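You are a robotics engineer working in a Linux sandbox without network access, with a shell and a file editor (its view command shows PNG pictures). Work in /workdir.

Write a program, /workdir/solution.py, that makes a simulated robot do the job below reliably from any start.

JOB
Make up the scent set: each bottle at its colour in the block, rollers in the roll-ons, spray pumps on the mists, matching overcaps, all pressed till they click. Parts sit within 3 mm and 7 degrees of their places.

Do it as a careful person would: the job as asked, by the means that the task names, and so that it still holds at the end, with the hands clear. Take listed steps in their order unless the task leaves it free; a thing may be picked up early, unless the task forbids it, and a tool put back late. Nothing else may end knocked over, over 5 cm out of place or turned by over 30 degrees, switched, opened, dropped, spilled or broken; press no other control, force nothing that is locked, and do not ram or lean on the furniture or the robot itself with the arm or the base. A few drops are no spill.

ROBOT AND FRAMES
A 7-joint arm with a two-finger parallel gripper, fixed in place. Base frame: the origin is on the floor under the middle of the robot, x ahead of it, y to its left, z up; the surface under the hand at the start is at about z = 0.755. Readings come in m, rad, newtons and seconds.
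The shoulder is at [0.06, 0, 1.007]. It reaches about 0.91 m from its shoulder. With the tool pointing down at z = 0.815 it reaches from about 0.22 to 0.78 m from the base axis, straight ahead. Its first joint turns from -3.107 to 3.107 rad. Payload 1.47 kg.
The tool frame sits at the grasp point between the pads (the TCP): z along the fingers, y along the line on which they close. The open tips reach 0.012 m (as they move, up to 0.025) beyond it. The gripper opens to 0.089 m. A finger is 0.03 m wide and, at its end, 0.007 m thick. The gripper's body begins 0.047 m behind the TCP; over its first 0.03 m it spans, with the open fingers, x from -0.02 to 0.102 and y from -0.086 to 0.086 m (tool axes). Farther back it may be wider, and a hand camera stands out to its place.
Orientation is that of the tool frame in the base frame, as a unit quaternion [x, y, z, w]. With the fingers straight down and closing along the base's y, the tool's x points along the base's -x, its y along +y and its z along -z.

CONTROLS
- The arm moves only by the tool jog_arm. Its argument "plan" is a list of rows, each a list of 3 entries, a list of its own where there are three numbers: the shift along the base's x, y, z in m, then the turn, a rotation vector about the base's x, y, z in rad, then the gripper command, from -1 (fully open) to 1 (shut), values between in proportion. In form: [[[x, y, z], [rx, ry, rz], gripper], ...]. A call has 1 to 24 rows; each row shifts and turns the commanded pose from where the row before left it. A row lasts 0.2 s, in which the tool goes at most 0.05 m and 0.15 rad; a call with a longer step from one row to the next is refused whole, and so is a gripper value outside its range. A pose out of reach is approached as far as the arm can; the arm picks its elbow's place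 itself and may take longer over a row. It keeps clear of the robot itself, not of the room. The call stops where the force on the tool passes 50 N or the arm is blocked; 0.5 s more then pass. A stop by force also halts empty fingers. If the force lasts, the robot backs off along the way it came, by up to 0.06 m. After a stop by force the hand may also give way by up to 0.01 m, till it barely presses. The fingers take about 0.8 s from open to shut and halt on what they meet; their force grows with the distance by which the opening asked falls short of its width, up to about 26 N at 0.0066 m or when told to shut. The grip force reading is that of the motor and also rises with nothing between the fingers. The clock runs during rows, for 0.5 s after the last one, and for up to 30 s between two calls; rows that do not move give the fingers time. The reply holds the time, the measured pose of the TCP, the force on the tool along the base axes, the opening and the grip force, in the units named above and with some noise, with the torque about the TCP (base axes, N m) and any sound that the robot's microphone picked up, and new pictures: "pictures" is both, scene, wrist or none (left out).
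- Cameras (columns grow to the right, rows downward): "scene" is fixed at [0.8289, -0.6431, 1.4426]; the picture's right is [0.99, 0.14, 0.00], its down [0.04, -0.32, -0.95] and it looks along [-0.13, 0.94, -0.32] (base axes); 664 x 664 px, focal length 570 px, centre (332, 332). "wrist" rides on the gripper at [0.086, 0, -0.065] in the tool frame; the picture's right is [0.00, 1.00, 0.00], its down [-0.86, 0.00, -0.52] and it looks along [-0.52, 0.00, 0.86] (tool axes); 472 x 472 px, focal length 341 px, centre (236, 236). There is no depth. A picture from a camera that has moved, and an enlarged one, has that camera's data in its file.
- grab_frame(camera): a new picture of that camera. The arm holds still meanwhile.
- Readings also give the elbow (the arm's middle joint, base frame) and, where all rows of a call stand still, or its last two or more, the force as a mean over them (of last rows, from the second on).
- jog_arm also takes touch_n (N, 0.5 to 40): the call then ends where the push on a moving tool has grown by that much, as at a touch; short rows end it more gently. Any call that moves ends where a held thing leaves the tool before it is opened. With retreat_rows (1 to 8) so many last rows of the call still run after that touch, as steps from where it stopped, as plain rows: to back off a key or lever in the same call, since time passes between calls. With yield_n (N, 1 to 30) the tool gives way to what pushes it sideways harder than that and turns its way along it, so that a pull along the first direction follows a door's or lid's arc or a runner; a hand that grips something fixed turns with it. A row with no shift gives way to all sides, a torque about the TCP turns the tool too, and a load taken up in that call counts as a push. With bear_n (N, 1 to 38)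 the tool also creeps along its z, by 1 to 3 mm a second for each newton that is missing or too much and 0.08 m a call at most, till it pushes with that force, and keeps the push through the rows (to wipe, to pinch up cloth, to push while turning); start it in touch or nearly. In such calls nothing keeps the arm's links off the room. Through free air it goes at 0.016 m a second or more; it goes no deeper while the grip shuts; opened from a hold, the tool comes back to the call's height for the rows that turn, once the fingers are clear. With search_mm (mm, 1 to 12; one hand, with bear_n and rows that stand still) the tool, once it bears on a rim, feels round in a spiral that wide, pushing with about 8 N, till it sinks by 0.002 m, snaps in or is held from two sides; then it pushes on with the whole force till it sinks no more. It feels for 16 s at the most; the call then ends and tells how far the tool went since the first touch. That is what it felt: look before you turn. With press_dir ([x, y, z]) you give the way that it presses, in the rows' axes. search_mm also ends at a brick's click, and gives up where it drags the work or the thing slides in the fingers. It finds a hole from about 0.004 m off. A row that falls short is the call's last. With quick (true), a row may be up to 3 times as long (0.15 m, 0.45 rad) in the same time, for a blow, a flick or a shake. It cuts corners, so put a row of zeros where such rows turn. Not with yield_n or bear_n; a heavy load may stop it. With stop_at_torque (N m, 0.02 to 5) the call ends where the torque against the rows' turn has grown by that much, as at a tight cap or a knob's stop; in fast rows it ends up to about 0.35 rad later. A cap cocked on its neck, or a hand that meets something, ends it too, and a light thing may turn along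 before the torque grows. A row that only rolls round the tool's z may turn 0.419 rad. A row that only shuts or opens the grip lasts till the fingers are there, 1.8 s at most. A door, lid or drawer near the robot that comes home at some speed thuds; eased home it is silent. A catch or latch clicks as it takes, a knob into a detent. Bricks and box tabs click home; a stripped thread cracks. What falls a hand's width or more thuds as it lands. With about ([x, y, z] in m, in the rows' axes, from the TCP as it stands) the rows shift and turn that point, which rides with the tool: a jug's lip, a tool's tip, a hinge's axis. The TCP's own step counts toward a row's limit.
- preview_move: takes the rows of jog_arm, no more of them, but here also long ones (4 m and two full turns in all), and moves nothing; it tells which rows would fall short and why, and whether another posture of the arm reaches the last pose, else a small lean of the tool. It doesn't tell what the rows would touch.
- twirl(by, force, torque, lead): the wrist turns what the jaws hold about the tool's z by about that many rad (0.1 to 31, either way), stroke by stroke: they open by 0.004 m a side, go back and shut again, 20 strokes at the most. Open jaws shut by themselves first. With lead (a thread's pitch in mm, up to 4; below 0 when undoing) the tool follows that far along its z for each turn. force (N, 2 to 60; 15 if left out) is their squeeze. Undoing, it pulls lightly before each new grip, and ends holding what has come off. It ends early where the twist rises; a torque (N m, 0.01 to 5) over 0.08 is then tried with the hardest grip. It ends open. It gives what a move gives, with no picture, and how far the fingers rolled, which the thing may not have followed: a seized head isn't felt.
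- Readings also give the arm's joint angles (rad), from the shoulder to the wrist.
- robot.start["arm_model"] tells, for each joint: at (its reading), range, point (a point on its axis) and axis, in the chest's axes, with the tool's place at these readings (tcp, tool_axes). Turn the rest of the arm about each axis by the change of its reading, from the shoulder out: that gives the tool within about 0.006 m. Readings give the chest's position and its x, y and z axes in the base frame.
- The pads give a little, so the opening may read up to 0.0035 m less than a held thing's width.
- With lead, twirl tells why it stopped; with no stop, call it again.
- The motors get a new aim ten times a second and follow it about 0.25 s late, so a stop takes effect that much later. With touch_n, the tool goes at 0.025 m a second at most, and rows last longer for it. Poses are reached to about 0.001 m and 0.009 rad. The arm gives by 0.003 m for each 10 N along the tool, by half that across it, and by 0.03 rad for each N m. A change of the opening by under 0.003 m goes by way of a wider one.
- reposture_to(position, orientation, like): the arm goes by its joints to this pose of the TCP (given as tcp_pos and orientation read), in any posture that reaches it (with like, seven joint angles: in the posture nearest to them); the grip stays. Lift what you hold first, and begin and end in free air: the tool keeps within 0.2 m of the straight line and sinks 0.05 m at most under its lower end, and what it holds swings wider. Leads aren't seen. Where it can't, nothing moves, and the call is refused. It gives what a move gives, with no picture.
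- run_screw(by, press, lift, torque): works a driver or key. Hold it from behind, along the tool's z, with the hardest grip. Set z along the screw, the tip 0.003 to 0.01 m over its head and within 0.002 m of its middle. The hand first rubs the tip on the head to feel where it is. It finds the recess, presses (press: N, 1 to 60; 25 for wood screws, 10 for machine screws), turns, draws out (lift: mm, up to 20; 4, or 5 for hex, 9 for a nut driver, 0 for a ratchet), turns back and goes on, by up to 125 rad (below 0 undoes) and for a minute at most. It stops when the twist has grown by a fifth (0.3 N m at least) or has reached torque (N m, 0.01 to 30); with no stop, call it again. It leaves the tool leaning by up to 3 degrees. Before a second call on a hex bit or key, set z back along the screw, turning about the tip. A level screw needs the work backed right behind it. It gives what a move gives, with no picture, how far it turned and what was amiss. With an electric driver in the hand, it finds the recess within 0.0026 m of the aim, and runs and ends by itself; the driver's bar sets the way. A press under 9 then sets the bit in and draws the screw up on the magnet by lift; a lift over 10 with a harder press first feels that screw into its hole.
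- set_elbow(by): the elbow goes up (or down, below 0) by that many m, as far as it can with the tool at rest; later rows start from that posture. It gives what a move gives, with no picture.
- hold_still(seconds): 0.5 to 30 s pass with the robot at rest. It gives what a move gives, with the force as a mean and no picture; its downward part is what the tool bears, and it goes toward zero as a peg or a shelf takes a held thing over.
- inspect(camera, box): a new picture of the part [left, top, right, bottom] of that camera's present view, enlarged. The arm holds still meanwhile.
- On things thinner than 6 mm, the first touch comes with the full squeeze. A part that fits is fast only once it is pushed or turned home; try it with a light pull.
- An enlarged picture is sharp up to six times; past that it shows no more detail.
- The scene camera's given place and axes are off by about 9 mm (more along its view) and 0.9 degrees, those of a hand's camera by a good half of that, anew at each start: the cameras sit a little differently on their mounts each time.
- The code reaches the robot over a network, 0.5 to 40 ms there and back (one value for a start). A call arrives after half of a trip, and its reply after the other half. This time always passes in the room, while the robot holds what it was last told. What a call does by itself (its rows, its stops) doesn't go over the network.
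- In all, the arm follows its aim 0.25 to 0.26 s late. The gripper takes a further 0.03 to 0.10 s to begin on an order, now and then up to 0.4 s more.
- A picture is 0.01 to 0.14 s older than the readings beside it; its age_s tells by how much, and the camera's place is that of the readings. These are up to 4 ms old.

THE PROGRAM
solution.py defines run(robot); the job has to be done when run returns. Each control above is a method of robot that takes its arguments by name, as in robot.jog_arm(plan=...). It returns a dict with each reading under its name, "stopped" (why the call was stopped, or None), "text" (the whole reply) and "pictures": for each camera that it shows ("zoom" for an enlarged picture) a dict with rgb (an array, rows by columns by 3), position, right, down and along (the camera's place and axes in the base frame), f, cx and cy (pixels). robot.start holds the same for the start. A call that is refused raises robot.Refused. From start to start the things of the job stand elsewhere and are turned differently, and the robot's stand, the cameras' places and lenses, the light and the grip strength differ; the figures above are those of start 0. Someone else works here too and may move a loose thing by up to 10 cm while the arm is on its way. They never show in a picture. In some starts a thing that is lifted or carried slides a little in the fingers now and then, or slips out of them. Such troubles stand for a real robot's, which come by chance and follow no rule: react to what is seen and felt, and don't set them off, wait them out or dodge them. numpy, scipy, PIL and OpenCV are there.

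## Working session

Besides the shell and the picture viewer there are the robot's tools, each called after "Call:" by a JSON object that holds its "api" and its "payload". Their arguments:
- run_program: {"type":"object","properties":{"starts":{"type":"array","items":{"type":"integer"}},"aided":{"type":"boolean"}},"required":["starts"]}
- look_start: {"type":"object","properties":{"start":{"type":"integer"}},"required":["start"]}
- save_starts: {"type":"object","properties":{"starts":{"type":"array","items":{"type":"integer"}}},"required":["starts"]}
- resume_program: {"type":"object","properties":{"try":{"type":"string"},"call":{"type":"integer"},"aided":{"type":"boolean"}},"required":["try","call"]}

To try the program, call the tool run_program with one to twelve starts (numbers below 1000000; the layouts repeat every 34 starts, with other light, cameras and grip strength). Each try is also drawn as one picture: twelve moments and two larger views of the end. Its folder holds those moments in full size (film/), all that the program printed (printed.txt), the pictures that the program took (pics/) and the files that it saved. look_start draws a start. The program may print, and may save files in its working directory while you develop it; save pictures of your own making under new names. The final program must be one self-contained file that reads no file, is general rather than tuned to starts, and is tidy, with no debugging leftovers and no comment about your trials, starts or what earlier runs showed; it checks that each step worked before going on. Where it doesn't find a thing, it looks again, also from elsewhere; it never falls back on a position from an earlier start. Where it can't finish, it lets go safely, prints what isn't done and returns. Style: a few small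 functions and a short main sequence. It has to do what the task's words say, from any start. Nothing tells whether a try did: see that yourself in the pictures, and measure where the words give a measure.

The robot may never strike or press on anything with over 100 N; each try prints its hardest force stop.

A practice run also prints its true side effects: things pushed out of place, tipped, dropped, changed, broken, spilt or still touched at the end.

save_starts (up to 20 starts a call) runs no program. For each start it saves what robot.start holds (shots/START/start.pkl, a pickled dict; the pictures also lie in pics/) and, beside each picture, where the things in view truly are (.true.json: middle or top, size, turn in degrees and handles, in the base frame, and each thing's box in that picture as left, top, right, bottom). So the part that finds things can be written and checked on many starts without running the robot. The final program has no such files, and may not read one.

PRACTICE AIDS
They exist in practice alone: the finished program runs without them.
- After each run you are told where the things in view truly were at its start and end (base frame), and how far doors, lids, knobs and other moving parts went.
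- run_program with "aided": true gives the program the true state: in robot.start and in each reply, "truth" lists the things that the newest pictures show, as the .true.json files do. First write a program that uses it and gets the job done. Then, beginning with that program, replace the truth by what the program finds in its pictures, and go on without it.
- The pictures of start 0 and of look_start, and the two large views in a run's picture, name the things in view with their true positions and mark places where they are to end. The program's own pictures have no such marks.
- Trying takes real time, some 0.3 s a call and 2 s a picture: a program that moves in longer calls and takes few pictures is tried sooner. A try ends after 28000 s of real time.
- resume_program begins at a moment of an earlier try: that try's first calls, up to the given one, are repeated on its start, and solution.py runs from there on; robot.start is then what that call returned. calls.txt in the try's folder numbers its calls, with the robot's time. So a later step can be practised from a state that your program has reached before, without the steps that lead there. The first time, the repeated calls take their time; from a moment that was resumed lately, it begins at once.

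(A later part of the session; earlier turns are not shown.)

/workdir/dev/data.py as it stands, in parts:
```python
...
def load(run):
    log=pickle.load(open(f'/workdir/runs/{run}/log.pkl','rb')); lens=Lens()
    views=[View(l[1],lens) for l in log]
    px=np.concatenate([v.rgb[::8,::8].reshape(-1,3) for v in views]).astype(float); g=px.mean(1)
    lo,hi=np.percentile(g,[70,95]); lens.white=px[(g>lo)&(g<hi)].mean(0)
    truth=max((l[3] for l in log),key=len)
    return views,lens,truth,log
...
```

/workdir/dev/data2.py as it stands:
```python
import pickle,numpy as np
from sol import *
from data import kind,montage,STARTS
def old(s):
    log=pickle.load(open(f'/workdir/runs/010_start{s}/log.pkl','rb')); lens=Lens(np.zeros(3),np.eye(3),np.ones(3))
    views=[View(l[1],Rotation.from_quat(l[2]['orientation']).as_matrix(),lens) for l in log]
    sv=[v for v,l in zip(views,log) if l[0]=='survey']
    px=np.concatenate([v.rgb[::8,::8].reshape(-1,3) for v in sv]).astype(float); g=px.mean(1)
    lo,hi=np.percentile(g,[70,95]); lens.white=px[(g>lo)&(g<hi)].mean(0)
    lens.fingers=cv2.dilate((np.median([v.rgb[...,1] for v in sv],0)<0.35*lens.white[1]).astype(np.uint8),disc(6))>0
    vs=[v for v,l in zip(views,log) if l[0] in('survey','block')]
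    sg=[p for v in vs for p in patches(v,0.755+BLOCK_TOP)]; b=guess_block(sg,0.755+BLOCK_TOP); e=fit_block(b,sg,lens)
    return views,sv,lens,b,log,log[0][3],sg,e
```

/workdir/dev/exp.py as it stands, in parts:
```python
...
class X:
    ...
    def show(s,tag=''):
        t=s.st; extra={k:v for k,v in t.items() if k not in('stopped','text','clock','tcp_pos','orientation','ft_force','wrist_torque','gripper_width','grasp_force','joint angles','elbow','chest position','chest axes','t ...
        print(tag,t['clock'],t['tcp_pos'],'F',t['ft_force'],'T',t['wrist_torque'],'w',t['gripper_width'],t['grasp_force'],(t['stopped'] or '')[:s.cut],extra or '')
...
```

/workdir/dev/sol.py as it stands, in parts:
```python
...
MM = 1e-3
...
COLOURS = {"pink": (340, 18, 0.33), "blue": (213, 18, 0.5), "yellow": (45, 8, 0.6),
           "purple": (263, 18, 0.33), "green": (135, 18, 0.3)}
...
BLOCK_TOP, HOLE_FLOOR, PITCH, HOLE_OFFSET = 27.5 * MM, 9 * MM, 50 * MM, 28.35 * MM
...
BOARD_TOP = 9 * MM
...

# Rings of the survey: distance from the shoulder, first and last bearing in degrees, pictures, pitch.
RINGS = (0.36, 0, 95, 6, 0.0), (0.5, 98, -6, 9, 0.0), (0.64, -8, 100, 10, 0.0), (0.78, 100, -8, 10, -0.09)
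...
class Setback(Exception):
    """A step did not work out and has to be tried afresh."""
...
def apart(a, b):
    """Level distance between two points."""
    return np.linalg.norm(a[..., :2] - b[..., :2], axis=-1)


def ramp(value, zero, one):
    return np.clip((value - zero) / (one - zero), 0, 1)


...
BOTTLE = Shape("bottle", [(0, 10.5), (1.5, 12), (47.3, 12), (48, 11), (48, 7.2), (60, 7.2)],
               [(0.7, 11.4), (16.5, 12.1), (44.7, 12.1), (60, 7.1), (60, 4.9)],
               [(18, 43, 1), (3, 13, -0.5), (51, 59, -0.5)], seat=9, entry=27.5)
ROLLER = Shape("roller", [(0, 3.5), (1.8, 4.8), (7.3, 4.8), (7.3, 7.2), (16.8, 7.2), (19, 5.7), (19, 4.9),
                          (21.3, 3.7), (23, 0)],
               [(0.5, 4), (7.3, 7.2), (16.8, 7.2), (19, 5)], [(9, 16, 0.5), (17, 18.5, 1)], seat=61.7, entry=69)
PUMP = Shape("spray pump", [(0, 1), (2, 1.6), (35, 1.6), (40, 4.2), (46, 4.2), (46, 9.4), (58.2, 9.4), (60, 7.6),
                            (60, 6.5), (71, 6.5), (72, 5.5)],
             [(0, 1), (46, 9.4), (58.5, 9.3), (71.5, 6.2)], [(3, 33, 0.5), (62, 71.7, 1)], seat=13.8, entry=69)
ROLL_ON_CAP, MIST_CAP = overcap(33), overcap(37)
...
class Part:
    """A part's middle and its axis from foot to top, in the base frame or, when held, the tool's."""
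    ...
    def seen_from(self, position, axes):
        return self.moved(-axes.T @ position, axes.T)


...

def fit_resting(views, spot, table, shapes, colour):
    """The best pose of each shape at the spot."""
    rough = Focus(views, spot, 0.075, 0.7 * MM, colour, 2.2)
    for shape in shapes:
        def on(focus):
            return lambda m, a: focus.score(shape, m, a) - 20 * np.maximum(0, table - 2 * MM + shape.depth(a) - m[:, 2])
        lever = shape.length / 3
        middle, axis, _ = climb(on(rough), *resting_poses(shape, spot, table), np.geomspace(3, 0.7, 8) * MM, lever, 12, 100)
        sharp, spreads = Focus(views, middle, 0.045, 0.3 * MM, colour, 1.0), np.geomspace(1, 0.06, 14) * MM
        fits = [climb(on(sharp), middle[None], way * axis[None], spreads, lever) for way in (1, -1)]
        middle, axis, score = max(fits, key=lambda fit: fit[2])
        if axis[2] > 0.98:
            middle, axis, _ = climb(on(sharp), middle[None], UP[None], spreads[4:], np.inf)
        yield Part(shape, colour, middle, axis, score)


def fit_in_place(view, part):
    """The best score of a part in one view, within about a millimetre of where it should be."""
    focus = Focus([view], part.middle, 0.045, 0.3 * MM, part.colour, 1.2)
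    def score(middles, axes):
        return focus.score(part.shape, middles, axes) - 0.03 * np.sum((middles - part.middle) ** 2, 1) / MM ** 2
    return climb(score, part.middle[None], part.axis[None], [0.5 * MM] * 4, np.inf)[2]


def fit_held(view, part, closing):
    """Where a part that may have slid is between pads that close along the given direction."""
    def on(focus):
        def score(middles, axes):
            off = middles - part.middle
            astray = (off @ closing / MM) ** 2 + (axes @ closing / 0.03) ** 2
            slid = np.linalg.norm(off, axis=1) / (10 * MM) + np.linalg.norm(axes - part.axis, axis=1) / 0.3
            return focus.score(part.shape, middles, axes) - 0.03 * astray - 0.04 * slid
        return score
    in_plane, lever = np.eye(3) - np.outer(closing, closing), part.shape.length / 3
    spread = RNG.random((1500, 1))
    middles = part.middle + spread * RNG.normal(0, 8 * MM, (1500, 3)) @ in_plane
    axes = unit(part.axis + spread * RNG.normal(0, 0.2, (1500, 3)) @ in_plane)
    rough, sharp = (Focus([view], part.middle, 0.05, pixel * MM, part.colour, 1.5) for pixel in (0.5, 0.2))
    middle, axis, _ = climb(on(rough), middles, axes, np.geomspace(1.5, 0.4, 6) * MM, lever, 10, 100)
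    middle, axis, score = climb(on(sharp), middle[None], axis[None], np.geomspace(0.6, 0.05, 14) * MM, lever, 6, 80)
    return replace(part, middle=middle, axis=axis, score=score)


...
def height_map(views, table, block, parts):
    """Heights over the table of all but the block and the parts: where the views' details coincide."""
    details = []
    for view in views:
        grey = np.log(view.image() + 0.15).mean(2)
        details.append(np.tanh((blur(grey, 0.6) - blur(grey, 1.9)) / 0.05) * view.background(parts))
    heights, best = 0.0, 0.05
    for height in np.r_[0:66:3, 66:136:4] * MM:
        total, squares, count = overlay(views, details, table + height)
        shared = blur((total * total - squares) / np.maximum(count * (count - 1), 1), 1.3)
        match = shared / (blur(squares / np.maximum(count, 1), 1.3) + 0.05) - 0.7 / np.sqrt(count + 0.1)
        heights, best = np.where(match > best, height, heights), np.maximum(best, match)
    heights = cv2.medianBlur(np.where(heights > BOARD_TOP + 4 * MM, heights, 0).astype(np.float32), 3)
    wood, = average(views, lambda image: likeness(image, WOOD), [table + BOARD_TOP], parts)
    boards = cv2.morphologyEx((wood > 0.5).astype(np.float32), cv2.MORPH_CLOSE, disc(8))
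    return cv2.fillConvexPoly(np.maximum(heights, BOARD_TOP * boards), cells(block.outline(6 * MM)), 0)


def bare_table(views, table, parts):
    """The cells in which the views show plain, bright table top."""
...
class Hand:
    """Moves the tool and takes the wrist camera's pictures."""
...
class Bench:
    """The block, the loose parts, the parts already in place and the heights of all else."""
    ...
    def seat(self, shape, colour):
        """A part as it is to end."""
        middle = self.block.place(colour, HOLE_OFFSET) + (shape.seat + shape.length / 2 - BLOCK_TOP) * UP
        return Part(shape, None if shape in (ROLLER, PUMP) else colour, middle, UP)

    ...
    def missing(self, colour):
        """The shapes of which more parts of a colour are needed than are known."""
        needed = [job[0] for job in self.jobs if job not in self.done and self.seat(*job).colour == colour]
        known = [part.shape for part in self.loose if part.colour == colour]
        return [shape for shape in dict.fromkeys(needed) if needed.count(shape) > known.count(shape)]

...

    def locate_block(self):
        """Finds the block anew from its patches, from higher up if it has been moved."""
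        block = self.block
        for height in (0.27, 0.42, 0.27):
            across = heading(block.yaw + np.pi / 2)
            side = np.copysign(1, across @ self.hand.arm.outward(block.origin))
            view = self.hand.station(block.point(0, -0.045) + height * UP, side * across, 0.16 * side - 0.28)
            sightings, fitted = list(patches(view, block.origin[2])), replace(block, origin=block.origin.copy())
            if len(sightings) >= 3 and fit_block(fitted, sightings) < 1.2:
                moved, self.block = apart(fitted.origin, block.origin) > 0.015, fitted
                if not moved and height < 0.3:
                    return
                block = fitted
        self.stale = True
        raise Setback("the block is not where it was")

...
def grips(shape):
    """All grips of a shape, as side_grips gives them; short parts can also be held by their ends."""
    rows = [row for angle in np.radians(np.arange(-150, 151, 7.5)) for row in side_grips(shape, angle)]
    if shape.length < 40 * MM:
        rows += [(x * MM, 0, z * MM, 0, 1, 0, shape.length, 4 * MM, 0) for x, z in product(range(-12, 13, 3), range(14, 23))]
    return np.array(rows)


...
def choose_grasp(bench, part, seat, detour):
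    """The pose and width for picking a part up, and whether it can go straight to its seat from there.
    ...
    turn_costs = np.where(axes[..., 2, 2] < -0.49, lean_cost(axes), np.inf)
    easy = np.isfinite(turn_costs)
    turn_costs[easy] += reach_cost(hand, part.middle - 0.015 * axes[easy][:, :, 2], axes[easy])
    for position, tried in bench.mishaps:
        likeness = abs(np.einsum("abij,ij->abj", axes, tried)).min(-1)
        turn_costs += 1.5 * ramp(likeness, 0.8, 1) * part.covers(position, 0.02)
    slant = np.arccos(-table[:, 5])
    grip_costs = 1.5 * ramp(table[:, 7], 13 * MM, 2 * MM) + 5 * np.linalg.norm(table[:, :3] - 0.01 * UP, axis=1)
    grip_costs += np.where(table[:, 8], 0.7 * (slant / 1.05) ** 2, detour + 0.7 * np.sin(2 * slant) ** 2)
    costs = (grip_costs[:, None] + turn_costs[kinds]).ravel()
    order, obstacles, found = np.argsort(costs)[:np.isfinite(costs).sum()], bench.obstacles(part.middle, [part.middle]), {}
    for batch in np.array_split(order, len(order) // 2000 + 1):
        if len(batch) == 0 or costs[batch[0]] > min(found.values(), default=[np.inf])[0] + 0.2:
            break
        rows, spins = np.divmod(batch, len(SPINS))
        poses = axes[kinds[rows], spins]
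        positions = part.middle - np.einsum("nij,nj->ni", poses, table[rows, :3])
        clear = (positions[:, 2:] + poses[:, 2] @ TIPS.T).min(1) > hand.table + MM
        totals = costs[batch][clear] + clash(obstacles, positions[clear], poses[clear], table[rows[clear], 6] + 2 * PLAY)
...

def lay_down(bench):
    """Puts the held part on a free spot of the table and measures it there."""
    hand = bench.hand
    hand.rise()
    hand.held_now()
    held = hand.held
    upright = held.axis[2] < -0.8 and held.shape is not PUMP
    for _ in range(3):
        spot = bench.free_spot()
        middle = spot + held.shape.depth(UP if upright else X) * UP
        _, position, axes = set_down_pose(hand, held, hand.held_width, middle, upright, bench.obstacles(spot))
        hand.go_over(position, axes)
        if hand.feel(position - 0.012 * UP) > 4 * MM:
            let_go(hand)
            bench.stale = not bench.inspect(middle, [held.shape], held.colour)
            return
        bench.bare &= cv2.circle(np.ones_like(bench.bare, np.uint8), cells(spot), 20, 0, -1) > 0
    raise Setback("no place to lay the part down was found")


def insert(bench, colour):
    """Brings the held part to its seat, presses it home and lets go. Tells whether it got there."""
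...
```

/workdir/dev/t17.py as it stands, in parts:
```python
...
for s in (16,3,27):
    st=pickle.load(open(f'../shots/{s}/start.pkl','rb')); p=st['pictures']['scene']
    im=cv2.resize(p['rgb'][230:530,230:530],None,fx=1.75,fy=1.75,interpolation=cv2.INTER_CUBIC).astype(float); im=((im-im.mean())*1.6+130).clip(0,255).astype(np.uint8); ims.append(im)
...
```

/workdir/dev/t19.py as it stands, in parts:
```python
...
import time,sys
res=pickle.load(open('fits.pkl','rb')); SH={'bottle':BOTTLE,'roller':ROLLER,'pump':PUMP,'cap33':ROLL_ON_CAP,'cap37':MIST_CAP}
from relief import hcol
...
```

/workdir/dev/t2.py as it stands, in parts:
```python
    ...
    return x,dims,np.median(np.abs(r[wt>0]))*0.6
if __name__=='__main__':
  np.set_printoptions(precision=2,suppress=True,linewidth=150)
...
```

```bash
cd /workdir/dev; cat > t20.py <<'EOF'
from data2 import *
import time,sys,os
np.set_printoptions(precision=3,suppress=True,linewidth=170)
res=pickle.load(open('fits.pkl','rb')); SH={'bottle':BOTTLE,'roller':ROLLER,'pump':PUMP,'cap33':ROLL_ON_CAP,'cap37':MIST_CAP}
class R: pass
def mk(s):
    r=R(); r.start=pickle.load(open(f'../shots/{s}/start.pkl','rb')); hand=Hand(r); b=Bench(hand)
    f=f'/tmp/B{s}.pkl'
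    parts=[Part(SH[r[0]],r[1],r[2],r[3]) for k,r in res.items() if k[0]==s]
    if not os.path.exists(f):
        views,sv,lens,blk,log,truth,sg,e=old(s); table=blk.origin[2]-BLOCK_TOP
        pickle.dump((blk,table,height_map(sv,table,blk,parts),bare_table(sv,table,parts)),open(f,'wb'))
    b.block,hand.table,b.heights,b.bare=pickle.load(open(f,'rb')); b.loose=parts
    return b
if __name__=='__main__':
  if sys.argv[1]=='g':
    for sh in (BOTTLE,ROLLER,PUMP,ROLL_ON_CAP):
        g=grips(sh); g=g[g[:,8]>0]; a=np.degrees(np.arctan2(g[:,3],-g[:,5])).round(1)
        print(sh.name,[(float(x),int((a==x).sum()),round(g[a==x,7].max()*1e3,1).item()) for x in np.unique(a) if x>=0])
  else:
    for s in map(int,sys.argv[1:]):
        b=mk(s)
        for p in sorted(b.loose,key=lambda p:([BOTTLE,ROLLER,PUMP,ROLL_ON_CAP,MIST_CAP].index(p.shape),-p.middle[2])):
            t=time.time()
            try: c,pos,ax,w,d=choose_grasp(b,p,b.seat(p.shape,p.colour or 'blue'),2.2)
            except Setback as e: print(s,p.shape.name,e); continue
            h=p.seen_from(pos,ax)
            if p.axis[2]<0.95 or c>0.8: print(s,p.shape.name[:6],p.colour,'r %.2f'%apart(p.middle,b.hand.arm.shoulder),'rise %.2f'%p.axis[2],'cost %.2f'%c,'direct' if d else 'RESTAGE','w',round(w*1e3),'tilt %.0f'%np.degrees(np.arccos(-ax[2,2])),'roll %.0f'%np.degrees(np.arcsin(ax[2,1])),'a %.0f'%np.degrees(np.arctan2(h.axis[0],-h.axis[2])),(h.middle*1e3).round(),'t %.1f'%(time.time()-t))
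            b.loose.remove(p)
EOF
python t20.py g; (python -W ignore t20.py 0 1 3 4 5 6 > /tmp/a.txt 2>&1 & python -W ignore t20.py 7 8 12 16 26 27 >/tmp/b.txt 2>&1; wait); cat /tmp/a.txt /tmp/b.txt
```

```text
bottle [(0.0, 290, 21.0), (7.5, 292, 20.2), (15.0, 253, 19.7), (22.5, 231, 18.8), (30.0, 208, 19.3), (37.5, 202, 20.0), (45.0, 212, 22.3), (52.5, 188, 19.8), (60.0, 189, 19.3)]
roller [(0.0, 73, 6.0), (7.5, 71, 5.0), (15.0, 56, 4.8), (22.5, 43, 3.7), (30.0, 44, 3.9), (37.5, 42, 3.6), (45.0, 41, 3.3), (52.5, 42, 3.2), (60.0, 32, 3.7)]
spray pump [(0.0, 145, 10.7), (7.5, 144, 9.9), (15.0, 135, 9.3), (22.5, 110, 8.5), (30.0, 99, 8.4), (37.5, 90, 8.7), (45.0, 63, 8.7), (52.5, 67, 8.4), (60.0, 74, 8.5)]
overcap [(0.0, 406, 29.0), (7.5, 446, 29.3), (15.0, 432, 28.0), (22.5, 429, 28.1), (30.0, 428, 27.7), (37.5, 417, 27.3), (45.0, 392, 29.3), (52.5, 384, 26.2), (60.0, 375, 25.8)]
0 roller None r 0.64 rise 1.00 cost 3.60 direct w 14 tilt 9 roll 4 a -8 [11.  0. 23.] t 2.4
0 roller None r 0.44 rise 1.00 cost 1.19 direct w 14 tilt 12 roll 1 a -7 [ 1.  0. 22.] t 0.8
0 roller None r 0.71 rise 0.01 cost 11.25 direct w 14 tilt 47 roll 15 a -45 [-11.   0.  24.] t 3.2
0 spray  None r 0.57 rise -0.09 cost 2.38 direct w 19 tilt 58 roll -0 a -37 [ 2.  0. 35.] t 1.0
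0 spray  None r 0.48 rise 0.01 cost 2.14 direct w 19 tilt 59 roll -0 a -30 [-0.  0. 35.] t 0.6
1 roller None r 0.63 rise 1.00 cost 1.02 direct w 14 tilt 2 roll 2 a 0 [ 0.  0. 21.] t 0.8
1 roller None r 0.43 rise 1.00 cost 1.02 direct w 14 tilt 4 roll 4 a -0 [ 0.  0. 21.] t 0.8
1 roller None r 0.40 rise 1.00 cost 1.02 direct w 14 tilt 3 roll 3 a 0 [ 0. -0. 22.] t 0.7
1 spray  None r 0.44 rise 0.00 cost 2.37 RESTAGE w 3 tilt 0 roll 0 a -90 [-17.   0.  19.] t 0.6
3 roller None r 0.45 rise 1.00 cost 1.35 direct w 14 tilt 12 roll 2 a -15 [ 9.  0. 23.] t 1.1
3 roller None r 0.33 rise 1.00 cost 1.02 direct w 14 tilt 5 roll 5 a 0 [ 0. -0. 22.] t 0.7
3 roller None r 0.55 rise 1.00 cost 1.02 direct w 14 tilt 4 roll 3 a 0 [-0.  0. 22.] t 0.8
3 spray  None r 0.41 rise 0.01 cost 2.14 direct w 19 tilt 59 roll -0 a -30 [ 0.  0. 35.] t 0.6
3 spray  None r 0.40 rise 0.01 cost 3.53 RESTAGE w 13 tilt 1 roll -0 a -90 [40.  0. 20.] t 1.0
3 overca purple r 0.56 rise 1.00 cost 0.97 direct w 25 tilt 1 roll 1 a -0 [-9.  0. 15.] t 5.9
3 overca blue r 0.53 rise -0.00 cost 2.54 RESTAGE w 25 tilt 0 roll -0 a 90 [ 5. -0. 15.] t 0.9
4 roller None r 0.80 rise 1.00 cost 1.58 direct w 14 tilt 24 roll 1 a 23 [-13.   0.  23.] t 0.8
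4 roller None r 0.57 rise 1.00 cost 1.03 direct w 14 tilt 4 roll 1 a -0 [ 0.  0. 21.] t 0.8
4 roller None r 0.74 rise -0.07 cost 2.77 direct w 14 tilt 42 roll -0 a -53 [-6.  0. 26.] t 0.6
4 spray  None r 0.56 rise 0.01 cost 3.15 RESTAGE w 3 tilt 15 roll -15 a 90 [21.  0. 24.] t 1.7
4 spray  None r 0.67 rise -0.01 cost 3.69 RESTAGE w 19 tilt 1 roll -0 a 90 [-24.   0.  17.] t 1.6
4 overca blue r 0.64 rise -0.05 cost 2.29 RESTAGE w 25 tilt 3 roll -0 a 90 [ 0.  0. 16.] t 0.8
5 bottle purple r 0.64 rise -0.02 cost 2.14 direct w 24 tilt 54 roll -0 a -38 [-1.  0. 29.] t 0.5
5 bottle pink r 0.82 rise -0.01 cost 6.72 RESTAGE w 24 tilt 52 roll -0 a 142 [ 5. -0. 39.] t 1.0
5 roller None r 0.53 rise 1.00 cost 1.02 direct w 14 tilt 4 roll 2 a 0 [-0.  0. 22.] t 0.7
5 roller None r 0.65 rise 1.00 cost 1.02 direct w 14 tilt 3 roll 3 a -0 [ 0.  0. 21.] t 0.8
5 roller None r 0.49 rise 1.00 cost 1.02 direct w 14 tilt 4 roll 4 a -0 [ 0.  0. 21.] t 0.7
5 spray  None r 0.61 rise -0.53 cost 3.34 RESTAGE w 19 tilt 2 roll -0 a -120 [16.  0. 12.] t 2.5
5 spray  None r 0.61 rise 0.00 cost 3.17 RESTAGE w 3 tilt 15 roll 15 a 90 [17.  0. 24.] t 1.8
6 bottle pink r 0.77 rise -0.04 cost 2.57 RESTAGE w 24 tilt 20 roll -15 a 105 [ 9.  0. 24.] t 0.5
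6 bottle green r 0.69 rise -0.02 cost 2.27 RESTAGE w 24 tilt 1 roll -0 a 90 [ 1.  0. 15.] t 0.6
6 bottle purple r 0.59 rise -0.03 cost 1.69 direct w 24 tilt 39 roll 0 a 52 [-4.  0. 27.] t 1.1
6 roller None r 0.48 rise 1.00 cost 1.03 direct w 14 tilt 4 roll 4 a -0 [-6.  0. 21.] t 1.0
6 roller None r 0.67 rise 1.00 cost 1.02 direct w 14 tilt 4 roll 4 a 0 [ 0.  0. 21.] t 0.9
6 roller None r 0.53 rise 1.00 cost 1.02 direct w 14 tilt 2 roll 1 a -0 [ 4.  0. 22.] t 0.9
6 spray  None r 0.59 rise 0.02 cost 2.38 RESTAGE w 3 tilt 1 roll -0 a 90 [17.  0. 19.] t 0.5
6 spray  None r 0.56 rise -0.01 cost 2.44 RESTAGE w 19 tilt 0 roll 0 a 90 [-16.   0.  17.] t 0.5
6 overca yellow r 0.78 rise 0.02 cost 0.88 direct w 25 tilt 44 roll 0 a -45 [-8.  0. 18.] t 0.6
7 roller None r 0.52 rise 1.00 cost 1.06 direct w 14 tilt 2 roll 2 a 0 [ 6. -0. 21.] t 1.4
7 roller None r 0.43 rise 1.00 cost 1.02 direct w 14 tilt 3 roll 2 a 0 [ 0.  0. 21.] t 0.8
7 roller None r 0.45 rise 1.00 cost 1.08 direct w 14 tilt 4 roll 4 a 0 [ 8.  0. 21.] t 0.8
7 spray  None r 0.55 rise -0.20 cost 3.31 direct w 19 tilt 57 roll -0 a -45 [ 5. -0. 36.] t 2.1
7 spray  None r 0.53 rise -0.05 cost 2.46 direct w 19 tilt 48 roll -0 a -45 [ 5.  0. 36.] t 0.6
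8 bottle green r 0.64 rise 1.00 cost 1.02 direct w 24 tilt 0 roll 0 a 0 [-1.  0. 18.] t 3.9
8 roller None r 0.60 rise 1.00 cost 1.02 direct w 14 tilt 3 roll 2 a -0 [ 0.  0. 21.] t 0.8
8 roller None r 0.59 rise 1.00 cost 1.02 direct w 14 tilt 2 roll 1 a -0 [ 0.  0. 22.] t 0.7
8 roller None r 0.57 rise 1.00 cost 6.31 direct w 14 tilt 3 roll 3 a -0 [-8.  0. 22.] t 6.2
8 spray  None r 0.56 rise -0.05 cost 2.33 direct w 19 tilt 55 roll -0 a -37 [ 2. -0. 35.] t 0.5
8 overca pink r 0.65 rise -0.04 cost 2.55 RESTAGE w 25 tilt 2 roll -0 a 90 [-3.  0. 16.] t 0.6
12 bottle yellow r 0.65 rise 0.33 cost 2.34 RESTAGE w 24 tilt 12 roll -0 a 82 [ 6. -0. 11.] t 0.7
12 bottle purple r 0.55 rise -0.03 cost 1.79 direct w 24 tilt 32 roll 0 a 60 [-7. -0. 26.] t 1.0
12 roller None r 0.38 rise 0.99 cost 1.03 direct w 14 tilt 9 roll -9 a 0 [ 0.  0. 22.] t 0.6
12 roller None r 0.56 rise 1.00 cost 1.03 direct w 14 tilt 2 roll -0 a 0 [ 0.  0. 21.] t 0.6
12 roller None r 0.59 rise 1.00 cost 6.30 direct w 14 tilt 3 roll 3 a 0 [ 0.  0. 21.] t 6.2
12 spray  None r 0.47 rise -0.00 cost 2.68 direct w 19 tilt 47 roll 15 a 45 [-1. -0. 37.] t 1.1
12 spray  None r 0.53 rise 0.01 cost 2.66 RESTAGE w 3 tilt 0 roll -0 a 90 [30. -0. 18.] t 0.5
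16 bottle yellow r 0.59 rise 0.52 cost 1.71 direct w 24 tilt 13 roll -0 a 45 [ 0.  0. 29.] t 1.0
16 bottle pink r 0.63 rise -0.02 cost 2.69 RESTAGE w 24 tilt 8 roll -0 a 82 [18.  0. 19.] t 0.9
16 bottle blue r 0.39 rise -0.03 cost 2.23 RESTAGE w 24 tilt 2 roll -0 a -90 [ 0.  0. 15.] t 0.5
16 roller None r 0.51 rise 1.00 cost 1.25 direct w 14 tilt 5 roll 0 a -0 [ 8.  0. 21.] t 1.1
16 roller None r 0.34 rise 0.99 cost 1.03 direct w 14 tilt 8 roll -8 a 0 [ 0.  0. 21.] t 0.7
16 roller None r 0.67 rise 1.00 cost 1.02 direct w 14 tilt 3 roll 2 a 0 [ 0.  0. 22.] t 0.8
16 spray  None r 0.56 rise 0.01 cost 5.63 RESTAGE w 3 tilt 30 roll 30 a 90 [27.  0. 24.] t 3.8
16 spray  None r 0.53 rise 0.02 cost 2.37 RESTAGE w 19 tilt 1 roll -0 a 90 [-14.  -0.  17.] t 0.5
26 bottle green r 0.81 rise 1.00 cost 1.40 direct w 24 tilt 38 roll -1 a 38 [-12.   0.  20.] t 1.6
26 bottle yellow r 0.69 rise 0.36 cost 2.38 RESTAGE w 24 tilt 14 roll -0 a 83 [12.  0. 11.] t 0.9
26 bottle blue r 0.51 rise -0.03 cost 1.39 direct w 24 tilt 32 roll 0 a 60 [-7.  0. 25.] t 0.7
26 roller None r 0.44 rise 1.00 cost 1.02 direct w 14 tilt 2 roll 1 a -0 [ 0.  0. 21.] t 0.8
26 roller None r 0.50 rise 1.00 cost 1.02 direct w 14 tilt 4 roll 3 a 0 [ 2.  0. 22.] t 0.7
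26 roller None r 0.57 rise 1.00 cost 1.41 direct w 14 tilt 5 roll -2 a 7 [ 0.  0. 23.] t 1.1
26 spray  None r 0.50 rise -0.01 cost 3.77 RESTAGE w 3 tilt 15 roll -15 a -90 [-17.  -0.  25.] t 2.9
26 spray  None r 0.45 rise 0.01 cost 2.29 RESTAGE w 19 tilt 0 roll -0 a -90 [14.  0. 15.] t 0.5
26 overca pink r 0.61 rise 0.02 cost 2.46 RESTAGE w 25 tilt 1 roll -0 a 90 [-5. -0. 17.] t 0.6
27 bottle blue r 0.57 rise 0.40 cost 1.06 direct w 24 tilt 31 roll -14 a 37 [-1.  0. 26.] t 1.2
27 roller None r 0.61 rise 1.00 cost 1.18 direct w 14 tilt 6 roll -2 a -7 [ 1.  0. 23.] t 0.8
27 roller None r 0.38 rise 1.00 cost 1.02 direct w 14 tilt 5 roll 5 a -0 [ 0.  0. 22.] t 0.8
27 roller None r 0.37 rise 1.00 cost 1.02 direct w 14 tilt 5 roll 3 a -0 [ 0.  0. 22.] t 0.7
27 spray  None r 0.42 rise 0.01 cost 2.33 RESTAGE w 3 tilt 1 roll 0 a 90 [17. -0. 19.] t 0.4
27 spray  None r 0.45 rise 0.23 cost 2.03 direct w 19 tilt 39 roll -0 a 38 [-2.  0. 36.] t 0.5
```

```bash
cd /workdir/dev; python - <<'EOF'
s=open('sol.py').read()
s=s.replace('''    heights = cv2.medianBlur(np.where(heights > BOARD_TOP + 4 * MM, heights, 0).astype(np.float32), 3)
''','''    heights = cv2.medianBlur(np.where(heights > BOARD_TOP + 4 * MM, heights, 0).astype(np.float32), 3)
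    _, labels, sizes, _ = cv2.connectedComponentsWithStats((heights > 0).astype(np.uint8))
    heights[sizes[labels, cv2.CC_STAT_AREA] < 20] = 0
''')
s=s.replace('''    grip_costs += np.where(table[:, 8], 0.7 * (slant / 1.05) ** 2, detour + 0.7 * np.sin(2 * slant) ** 2)
''','''    grip_costs += np.where(table[:, 8], 0.7 * (slant / 1.05) ** 2, detour + 0.7 * np.sin(2 * slant) ** 2)
    grip_costs += 0.6 * ramp(table[:, 6], 2 * part.shape.radii.max(), 0)
''')
open('sol.py','w').write(s)
EOF
cat > wrap.py <<'EOF'
"""dev wrapper: logs calls and fits"""
import sys,time,pickle,traceback,os,shutil,numpy as np
sys.path.insert(0,'/workdir/dev')
import sol
from sol import *
np.set_printoptions(precision=1,suppress=True,linewidth=200)
CALLS=[]; ST={'truth':{}, 'clock':0}
LOG=None
def log(*a):
    print(f'[{len(CALLS)} {ST["clock"]:.0f}s]',*a,file=LOG,flush=True)
def slim(r):
    r=dict(r)
    if r.get('pictures'): r['pictures']={k:{a:b for a,b in p.items() if a!='rgb'} for k,p in r['pictures'].items()}
    return r
class Proxy:
    def __init__(s,robot):
        s._r=robot; s.start=robot.start; s.Refused=robot.Refused
    def __getattr__(s,name):
        f=getattr(s._r,name)
        def call(**kw):
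            try: r=f(**kw)
            except s.Refused as e:
                CALLS.append((name,kw,{'refused':str(e)})); log('REFUSED',name,str(e)[:150]); raise
            CALLS.append((name,kw,slim(r))); ST['clock']=r.get('clock',ST['clock'])
            if r.get('truth'): ST['truth']=r['truth']
            if r.get('heard') or (r.get('stopped') and name!='inspect'):
                log('  ',name,{k:v for k,v in kw.items() if k in('touch_n','bear_n')},'heard',r.get('heard'),'|',(r.get('stopped') or '')[:70],'| F',np.array(r['ft_force']),'z %.1f'%(r['tcp_pos'][2]*1e3))
            return r
        return call
def near(p):
    t=ST['truth']
    if not t: return ''
    o=min(t,key=lambda o:np.linalg.norm(np.array(o['centre'])-p)); d=(p-np.array(o['centre']))*1e3
    return f"~{o['name']} d{d} tilt {o['tilt']}" if np.linalg.norm(d)<40 else '~none'
def desc(p): return f"{p.shape.name[:6]} {p.colour} {p.middle*1e3} ax {np.degrees(np.arccos(np.clip(p.axis[2],-1,1))):.0f} sc {p.score:.2f}"
def patch(owner,name,after):
    f=getattr(owner,name)
    def g(*a,**k):
        t=time.process_time(); r=f(*a,**k)
        if name=='fit_resting': r=list(r)
        after(r,time.process_time()-t,*a); return r
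    setattr(owner,name,g)
def setup():
    patch(sol,'fit_resting',lambda r,t,v,spot,*a:log('fit',spot*1e3,'->',desc(b:=max(r,key=lambda p:p.score)),[round(float(p.score),2) for p in r],near(b.middle)))
    patch(sol,'fit_in_place',lambda r,t,v,p:log(' inplace %.2f'%r,desc(p),near(p.middle)))
    patch(sol,'fit_held',lambda r,t,v,p,c:log(' held',desc(r),'shift',(r.middle-p.middle)*1e3,'ang %.1f'%np.degrees(np.linalg.norm(r.axis-p.axis)),near(r.middle)))
    def g(r,t,b,p,*a):
        c,pos,ax,w,d=r; h=p.seen_from(pos,ax)
        log('GRASP',desc(p),'cost %.2f'%c,'direct' if d else 'RESTAGE','w',round(w*1e3),'tilt %.0f'%np.degrees(np.arccos(-ax[2,2])),'roll %.0f'%np.degrees(np.arcsin(ax[2,1])),'a %.0f'%np.degrees(np.arctan2(h.axis[0],-h.axis[2])),h.middle*1e3,'t %.1f'%t)
        if c>2.5: pickle.dump((b.block,b.hand.table,b.heights,b.bare,b.loose,b.done,p,r),open(f'plan{len(CALLS)}.pkl','wb'))
    patch(sol,'choose_grasp',g)
    def sv(r,t,b):
        log('SURVEY cpu %.0f'%t,'table %.1f'%(b.hand.table*1e3),len(b.loose),'loose; missing',[(c,s.name) for c in [*COLOURS,None] for s in b.missing(c)])
        pickle.dump((b.block,b.hand.table,b.heights,b.bare,b.loose,b.done,b.hand.lens),open(f'survey{len(CALLS)}.pkl','wb'))
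    patch(sol.Bench,'survey',sv)
    patch(sol.Bench,'locate_block',lambda r,t,b:log(' block',b.block.origin*1e3,'%.2f'%np.degrees(b.block.yaw)))
    patch(sol,'insert',lambda r,t,b,c,*a:log(' INSERT',c,r))
    patch(sol,'pick',lambda r,t,b,*a:log(' picked w %.1f'%(b.hand.held_width*1e3)))
    patch(sol,'lay_down',lambda r,t,b,*a:log(' LAID DOWN'))
    init=Setback.__init__
    def sb(self,m): init(self,m); log('SETBACK',m)
    Setback.__init__=sb
def run(robot):
    global LOG
    LOG=open('log.txt','w'); setup(); shutil.copy('/workdir/dev/sol.py','sol_used.py')
    pickle.dump(slim(robot.start),open('start.pkl','wb'))
    try: sol.run(Proxy(robot))
    except Exception: traceback.print_exc(file=sys.stdout); traceback.print_exc(file=LOG)
    finally:
        log('END cpu %.0f'%time.process_time()); pickle.dump(CALLS,open('calls.pkl','wb'))
EOF
cat > ../solution.py <<'EOF'
import sys; sys.path.insert(0,'/workdir/dev')
from wrap import run
EOF
```

```text
(no output)
```

Call:
{"api": "run_program", "payload": {"starts": [1,27], "aided": true}}

```text
start 1: the program ran to its end; ended at 4696 s after 2852 calls; force stops 0; side effects: none; picture: runs/011_start1/film.png
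truly, at the start (base frame, m): walnut scent block middle [0.279, 0.512, 0.768], turned -55.0 degrees; pink scent bottle middle [0.054, 0.698, 0.794], turned -165.0 degrees; blue scent bottle middle [0.19, 0.462, 0.785], turned -12.0 degrees; yellow scent bottle middle [0.135, 0.637, 0.794], turned 80.0 degrees; purple scent bottle middle [0.013, 0.648, 0.794], turned -110.0 degrees; roller ball plug middle [0.663, 0.167, 0.767], turned -42.0 degrees; spray pump middle [0.467, 0.176, 0.773], turned -138.0 degrees; roller ball plug middle [0.289, 0.325, 0.767], turned 123.0 degrees; spray pump middle [0.504, 0.164, 0.8], turned -49.0 degrees; roller ball plug middle [0.272, 0.374, 0.767], turned 161.0 degrees; pink overcap middle [0.485, 0.247, 0.78], turned 3.0 degrees; blue overcap middle [0.414, 0.387, 0.782], turned 129.0 degrees; yellow overcap middle [0.553, 0.206, 0.78], turned -49.0 degrees; purple overcap middle [0.455, 0.32, 0.782], turned -49.0 degrees; green overcap middle [0.543, 0.357, 0.771], turned 169.0 degrees; small funnel middle [0.343, 0.633, 0.78], turned -45.0 degrees
truly, at the end (base frame, m): walnut scent block middle [0.279, 0.504, 0.768], turned -56.0 degrees; pink scent bottle middle [0.139, 0.509, 0.785], turned 178.0 degrees; blue scent bottle middle [0.261, 0.552, 0.794], turned 3.0 degrees; yellow scent bottle middle [0.289, 0.511, 0.794], turned 90.0 degrees; purple scent bottle middle [0.317, 0.47, 0.794], turned -136.0 degrees; green scent bottle middle [0.345, 0.429, 0.794], turned 0.0 degrees; roller ball plug middle [0.605, 0.159, 0.762], turned -60.0 degrees; spray pump middle [0.467, 0.176, 0.773], turned -138.0 degrees; roller ball plug middle [0.16, 0.576, 0.762], turned 133.0 degrees; spray pump middle [0.504, 0.164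, 0.8], turned -49.0 degrees; roller ball plug middle [0.258, 0.365, 0.762], turned -12.0 degrees; pink overcap middle [0.485, 0.247, 0.78], turned 3.0 degrees; blue overcap middle [0.414, 0.387, 0.782], turned 129.0 degrees; yellow overcap middle [0.553, 0.206, 0.78], turned -49.0 degrees; purple overcap middle [0.455, 0.32, 0.782], turned -49.0 degrees; green overcap middle [0.543, 0.357, 0.771], turned 169.0 degrees
truly, parts that move: kitchen scale tare button slides from 0 (shut) to 2 (open) mm: -0 at the start, -0 to -0 on the way, -0 at the end; stir knob turns from 0 (shut) to 180 (open) degrees: 0 at the start, 0 to 0 on the way, 0 at the end; dropper teat slides from 0 (shut) to 2 (open) mm: -0 at the start, -0 to -0 on the way, -0 at the end
a move was refused: it found no way there; nothing moved
no place to lay the part down was found
the fingers met something on the way
the fingers met something on the way
the fingers met something on the way
the fingers met something on the way
the fingers did not close on the part
the fingers met something on the way
the fingers met something on the way
no place to lay the part down was found
no place to lay the part down was found
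the fingers met something on the way

start 27: the program did not end by itself; ended at 15470 s after 9906 calls; force stops 0; side effects: none; picture: runs/011_start27/film.png
truly, at the start (base frame, m): walnut scent block middle [0.29, 0.484, 0.768], turned -36.0 degrees; pink scent bottle middle [0.071, 0.767, 0.794], turned 102.0 degrees; blue scent bottle middle [0.153, 0.565, 0.777], turned 134.0 degrees; yellow scent bottle middle [0.096, 0.694, 0.794], turned -166.0 degrees; purple scent bottle middle [-0.03, 0.621, 0.785], turned -55.0 degrees; green scent bottle middle [-0.018, 0.694, 0.794], turned -25.0 degrees; roller ball plug middle [0.616, 0.246, 0.767], turned -17.0 degrees; spray pump middle [0.447, 0.159, 0.764], turned -99.0 degrees; roller ball plug middle [0.284, 0.309, 0.767], turned 151.0 degrees; spray pump middle [0.495, 0.122, 0.764], turned 141.0 degrees; roller ball plug middle [0.341, 0.249, 0.767], turned -153.0 degrees; pink overcap middle [0.533, 0.355, 0.771], turned 95.0 degrees; blue overcap middle [0.414, 0.357, 0.782], turned -42.0 degrees; yellow overcap middle [0.559, 0.196, 0.78], turned 109.0 degrees; purple overcap middle [0.498, 0.392, 0.773], turned 6.0 degrees; green overcap middle [0.477, 0.281, 0.78], turned 89.0 degrees
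truly, at the end (base frame, m): walnut scent block middle [0.291, 0.479, 0.768], turned -37.0 degrees; pink scent bottle middle [0.219, 0.549, 0.794], turned 87.0 degrees; blue scent bottle middle [0.251, 0.368, 0.767], turned 151.0 degrees; yellow scent bottle middle [0.298, 0.488, 0.794], turned 170.0 degrees; purple scent bottle middle [0.338, 0.457, 0.794], turned -24.0 degrees; green scent bottle middle [0.378, 0.429, 0.794], turned -40.0 degrees; roller ball plug middle [0.616, 0.246, 0.767], turned -17.0 degrees; spray pump middle [0.447, 0.159, 0.764], turned -99.0 degrees; roller ball plug middle [0.284, 0.309, 0.767], turned 151.0 degrees; spray pump middle [0.495, 0.122, 0.764], turned 141.0 degrees; roller ball plug middle [0.341, 0.249, 0.767], turned -153.0 degrees; pink overcap middle [0.533, 0.355, 0.771], turned 95.0 degrees; blue overcap middle [0.414, 0.357, 0.782], turned -42.0 degrees; yellow overcap middle [0.559, 0.196, 0.78], turned 109.0 degrees; purple overcap middle [0.498, 0.392, 0.773], turned 6.0 degrees; green overcap middle [0.477, 0.281, 0.78], turned 89.0 degrees
/workdir/dev/wrap.py:49: RuntimeWarning: invalid value encountered in arccos
  log('GRASP',desc(p),'cost %.2f'%c,'direct' if d else 'RESTAGE','w',round(w*1e3),'tilt %.0f'%np.degrees(np.arccos(-ax[2,2])),'roll %.0f'%np.degrees(np.arcsin(ax[2,1])),'a %.0f'%np.degrees(np.arctan2(h.axis[0],-h.axis[2])),h.middle*1e3,'t %.1f'%t)
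the part is not where it was
```

```bash
cd /workdir; head -90 runs/011_start1/log.txt | cut -c1-230
```

```text
[81 73s] fit [487. 246. 798.] -> overca pink [485.6 245.9 780.8] ax 0 sc 0.82 [0.44, 0.82] ~pink overcap d[ 0.6 -1.1  0.8] tilt 0
[87 81s] fit [208. 588. 768.] -> bottle pink [207.5 576.8 781.5] ax 94 sc 0.43 [0.43] ~none
[93 90s] fit [ 49. 693. 787.] -> bottle pink [ 55.  696.7 795. ] ax 0 sc 0.72 [0.72] ~pink scent bottle d[ 1.  -1.3  1. ] tilt 0
[99 99s] fit [412. 384. 798.] -> overca blue [414.  386.1 782.4] ax 0 sc 0.74 [0.45, 0.74] ~blue overcap d[ 0.  -0.9  0.4] tilt 0
[105 106s] fit [241. 540. 768.] -> bottle blue [235.7 535.7 780.9] ax 89 sc 0.42 [0.42] ~none
[111 113s] fit [184. 462. 777.] -> bottle blue [190.  460.3 785.6] ax 0 sc 0.76 [0.76] ~blue scent bottle d[ 0.  -1.7  0.6] tilt 0
[117 123s] fit [556. 204. 768.] -> overca yellow [553.2 205.2 780.3] ax 0 sc 0.98 [0.49, 0.98] ~yellow overcap d[ 0.2 -0.8  0.3] tilt 0
[123 131s] fit [268. 495. 798.] -> bottle yellow [263.6 495.  780.8] ax 89 sc 0.39 [0.39] ~walnut scent block d[-15.4 -17.   12.8] tilt 0
[129 138s] fit [136. 636. 787.] -> bottle yellow [135.5 635.8 794.5] ax 0 sc 0.74 [0.74] ~yellow scent bottle d[ 0.5 -1.2  0.5] tilt 0
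[135 148s] fit [454. 318. 798.] -> overca purple [455.8 319.2 782.9] ax 0 sc 0.77 [0.37, 0.77] ~purple overcap d[ 0.8 -0.8  0.9] tilt 0
[141 157s] fit [298. 459. 768.] -> bottle purple [305.  467.6 779.5] ax 97 sc 0.27 [0.27] ~none
[147 164s] fit [ 10. 648. 777.] -> bottle purple [ 14.1 647.4 795.2] ax 0 sc 0.78 [0.78] ~purple scent bottle d[ 1.1 -0.6  1.2] tilt 0
[153 173s] fit [544. 354. 787.] -> overca green [543.4 356.2 771.4] ax 0 sc 0.73 [0.35, 0.73] ~green overcap d[ 0.4 -0.8  0.4] tilt 0
[159 182s] fit [328. 414. 768.] -> bottle green [320.8 411.9 780.8] ax 91 sc 0.43 [0.43] ~none
[165 190s] fit [ 13. 807. 768.] -> bottle green [ 16.4 800.7 785.8] ax 0 sc 0.71 [0.71] ~green scent bottle d[ 0.4 -1.3  0.8] tilt 0
[171 206s] fit [451. 189. 777.] -> roller None [450.  193.1 765.5] ax 31 sc 0.50 [0.5, 0.47] ~spray pump d[-17.   17.1  -7.5] tilt 90
[177 214s] fit [289. 324. 777.] -> roller None [288.9 323.9 767.5] ax 0 sc 0.72 [0.72, 0.49] ~roller ball plug d[-0.1 -1.1  0.5] tilt 0
[183 221s] fit [271. 372. 768.] -> roller None [272.6 373.5 767.5] ax 0 sc 0.72 [0.72, 0.47] ~roller ball plug d[ 0.6 -0.5  0.5] tilt 0
[189 230s] fit [664. 165. 768.] -> roller None [663.1 166.2 767.3] ax 0 sc 0.71 [0.71, 0.51] ~roller ball plug d[ 0.1 -0.8  0.3] tilt 0
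[195 238s] fit [343. 633. 798.] -> spray  None [338.4 630.5 788.8] ax 151 sc 0.42 [0.42] ~none
[201 246s] fit [487. 480. 777.] -> spray  None [489.7 483.3 788.4] ax 150 sc 0.53 [0.53] ~none
[207 253s] fit [454. 513. 768.] -> spray  None [440.  513.3 775.5] ax 105 sc 0.43 [0.43] ~none
[213 260s] fit [559. 651. 768.] -> spray  None [585.6 646.9 773. ] ax 90 sc 0.46 [0.46] ~none
[219 269s] fit [502. 162. 830.] -> spray  None [504.6 163.3 799.9] ax 0 sc 0.64 [0.64] ~spray pump d[ 0.6 -0.7 -0.1] tilt 0
[225 277s] fit [580. 627. 777.] -> spray  None [578.4 653.3 775.3] ax 94 sc 0.46 [0.46] ~none
[231 284s] fit [658. 330. 768.] -> spray  None [648.2 325.1 768. ] ax 80 sc 0.46 [0.46] ~none
[237 291s] fit [229. 537. 768.] -> spray  None [216.6 537.2 772.8] ax 74 sc 0.45 [0.45] ~none
[243 298s] fit [679. 324. 768.] -> spray  None [683.3 317.9 765.5] ax 94 sc 0.45 [0.45] ~none
[249 307s] fit [280. 456. 798.] -> spray  None [285.1 447.1 780.3] ax 95 sc 0.52 [0.52] ~none
[255 314s] fit [193. 585. 798.] -> spray  None [200.2 556.4 765.2] ax 92 sc 0.44 [0.44] ~none
[261 321s] fit [316. 411. 768.] -> spray  None [294.1 409.4 775.3] ax 74 sc 0.48 [0.48] ~none
[267 328s] fit [214. 558. 768.] -> spray  None [220.5 526.3 774.3] ax 81 sc 0.43 [0.43] ~none
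[273 335s] fit [268. 474. 798.] -> spray  None [256.7 452.2 765. ] ax 97 sc 0.49 [0.49] ~none
[279 341s] fit [301. 435. 768.] -> spray  None [273.4 434.9 768.5] ax 100 sc 0.46 [0.46] ~none
[285 350s] fit [556. 420. 787.] -> spray  None [555.7 435.2 764.2] ax 73 sc 0.43 [0.43] ~none
[291 359s] fit [148. 819. 768.] -> spray  None [125.3 814.4 773.6] ax 113 sc 0.43 [0.43] ~none
[297 366s] fit [ 88. 813. 768.] -> spray  None [ 83.4 820.7 762.8] ax 90 sc 0.44 [0.44] ~none
[303 373s] fit [112. 789. 768.] -> spray  None [148.1 759.4 767.6] ax 104 sc 0.45 [0.45] ~none
[309 380s] fit [118. 849. 768.] -> spray  None [102.7 849.7 765.9] ax 80 sc 0.47 [0.47] ~none
[315 387s] fit [592. 435. 787.] -> spray  None [598.8 457.3 762.3] ax 79 sc 0.41 [0.41] ~none
[321 395s] fit [250. 498. 798.] -> spray  None [243.8 470.5 764.2] ax 95 sc 0.47 [0.47] ~none
[327 402s] fit [856. 351. 798.] -> spray  None [868.  336.9 763.1] ax 87 sc 0.52 [0.52] ~none
[333 409s] fit [610. 402. 830.] -> spray  None [615.3 396.3 763.7] ax 81 sc 0.42 [0.42] ~none
[339 418s] fit [784. 303. 768.] -> spray  None [779.8 302.4 762.1] ax 88 sc 0.51 [0.51] ~none
[345 424s] fit [832. 369. 768.] -> spray  None [848.8 350.6 783.2] ax 115 sc 0.49 [0.49] ~none
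[345 424s] SURVEY cpu 67 table 755.0 14 loose; missing [(None, 'spray pump')]
[345 424s] GRASP bottle purple [ 14.1 647.4 795.2] ax 0 sc 0.78 cost 0.05 direct w 24 tilt 0 roll 0 a 0 [ 1.  -0.  18.5] t 1.4
[348 441s]  inplace 0.72 bottle purple [ 14.1 647.4 795.2] ax 0 sc 0.78 ~purple scent bottle d[ 1.1 -0.6  1.2] tilt 0
[353 448s]  picked w 23.7
[356 452s]  block [266.5 501.8 782.5] -55.33
[359 456s]  held bottle purple [319.  477.3 889.1] ax 1 sc 0.69 shift [ 0.6 -0.3 -1.1] ang 0.6 ~purple scent bottle d[-0.  -0.7  0.1] tilt 0
[361 461s]    jog_arm {'touch_n': 3} heard None | stopped in row 2: the force on the tool changed by as much as was aske | F [-0.3  0.9 -0.1] z 813.7
[366 484s]  INSERT purple True
[366 484s] GRASP bottle pink [ 55.  696.7 795. ] ax 0 sc 0.72 cost 0.04 direct w 24 tilt 0 roll 0 a 0 [ 1.   0.  18.5] t 1.0
[369 490s]  inplace 0.72 bottle pink [ 55.  696.7 795. ] ax 0 sc 0.72 ~pink scent bottle d[ 1.  -1.3  1. ] tilt 0
[374 497s]  picked w 23.2
[378 502s]  block [266.  499.7 782.5] -56.02
[381 506s]  held bottle pink [234.3 598.1 889.6] ax 0 sc 0.67 shift [ 0.5 -0.3 -0.7] ang 0.4 ~pink scent bottle d[ 0.3 -1.9  0.6] tilt 0
[383 512s]    jog_arm {'touch_n': 3} heard None | stopped in row 1: the force on the tool changed by as much as was aske | F [-0.5 -0.5  0.5] z 813.9
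[384 520s]    jog_arm {'bear_n': 8} heard None | stopped in row 5: it sank and bears again, or is held from two sides;  | F [-0.6 -1.9  1.2] z 813.8
[388 525s]  INSERT pink True
[388 525s] GRASP bottle yellow [135.5 635.8 794.5] ax 0 sc 0.74 cost 0.06 direct w 24 tilt 0 roll 0 a 0 [ 1.   0.  18.5] t 1.7
[391 529s]  inplace 0.72 bottle yellow [135.5 635.8 794.5] ax 0 sc 0.74 ~yellow scent bottle d[ 0.5 -1.2  0.5] tilt 0
[396 537s]  picked w 23.4
[399 541s]  block [266.  498.7 782.5] -55.75
[402 545s]  held bottle yellow [289.4 514.8 890.2] ax 0 sc 0.69 shift [ 0.4 -0.1 -0.5] ang 0.4 ~yellow scent bottle d[ 0.4 -1.2  0.2] tilt 0
[404 550s]    jog_arm {'touch_n': 3} heard None | stopped in row 1: the force on the tool changed by as much as was aske | F [-0.7 -0.7  0.2] z 813.0
[409 573s]  INSERT yellow True
[409 573s] GRASP bottle green [ 16.4 800.7 785.8] ax 0 sc 0.71 cost 0.30 direct w 24 tilt 23 roll 0 a 23 [-4.   0.  21.5] t 0.9
[412 577s]  inplace 0.54 bottle green [ 16.4 800.7 785.8] ax 0 sc 0.71 ~green scent bottle d[ 0.4 -1.3  0.8] tilt 0
[417 585s]  picked w 23.7
[421 591s]  block [265.5 496.6 782.5] -56.03
[424 597s]  held bottle green [344.9 430.9 890.9] ax 1 sc 0.51 shift [-0.   0.1  0.8] ang 0.8 ~green scent bottle d[-0.1 -1.1  1.9] tilt 0
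[426 602s]    jog_arm {'touch_n': 3} heard None | stopped in row 2: the force on the tool changed by as much as was aske | F [-0.4  0.4  1.1] z 817.1
[427 609s]    jog_arm {'bear_n': 8} heard None | stopped in row 5: it sank and bears again, or is held from two sides;  | F [-0.8  0.3  0.5] z 817.1
[431 614s]  INSERT green True
[431 614s] GRASP bottle blue [190.  460.3 785.6] ax 0 sc 0.76 cost 0.05 direct w 24 tilt 0 roll 0 a 0 [ 1.   0.  18.5] t 1.3
[434 619s]  inplace 0.71 bottle blue [190.  460.3 785.6] ax 0 sc 0.76 ~blue scent bottle d[ 0.  -1.7  0.6] tilt 0
[439 627s]  picked w 23.9
[442 630s]  block [265.5 496.8 782.5] -56.02
[445 634s]  held bottle blue [260.8 553.3 889.9] ax 0 sc 0.68 shift [ 0.3 -0.8 -1.2] ang 0.4 ~blue scent bottle d[-0.2 -1.7 -0.1] tilt 0
[447 639s]    jog_arm {'touch_n': 3} heard None | stopped in row 1: the force on the tool changed by as much as was aske | F [-0.2 -0.3 -0.6] z 826.7
[452 663s]  INSERT blue True
[452 663s] GRASP roller None [288.9 323.9 767.5] ax 0 sc 0.72 cost 1.02 direct w 14 tilt 0 roll 0 a 0 [ 0.   0.  21.5] t 1.1
[455 667s]  inplace 0.80 roller None [288.9 323.9 767.5] ax 0 sc 0.72 ~roller ball plug d[-0.1 -1.1  0.5] tilt 0
[460 676s]  picked w 14.3
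[463 680s]  block [266.3 494.  782.5] -55.90
[466 684s]  held roller None [235.5 597.2 867.9] ax 15 sc 0.42 shift [ 2.2  5.3 -3.8] ang 15.3 ~roller ball plug d[ 2.5  4.2 -3.1] tilt 1
[468 687s]    jog_arm {'touch_n': 3} heard None | stopped in row 1: the force on the tool changed by as much as was aske | F [0.4 0.8 0.7] z 856.8
[469 704s]  INSERT pink False
```

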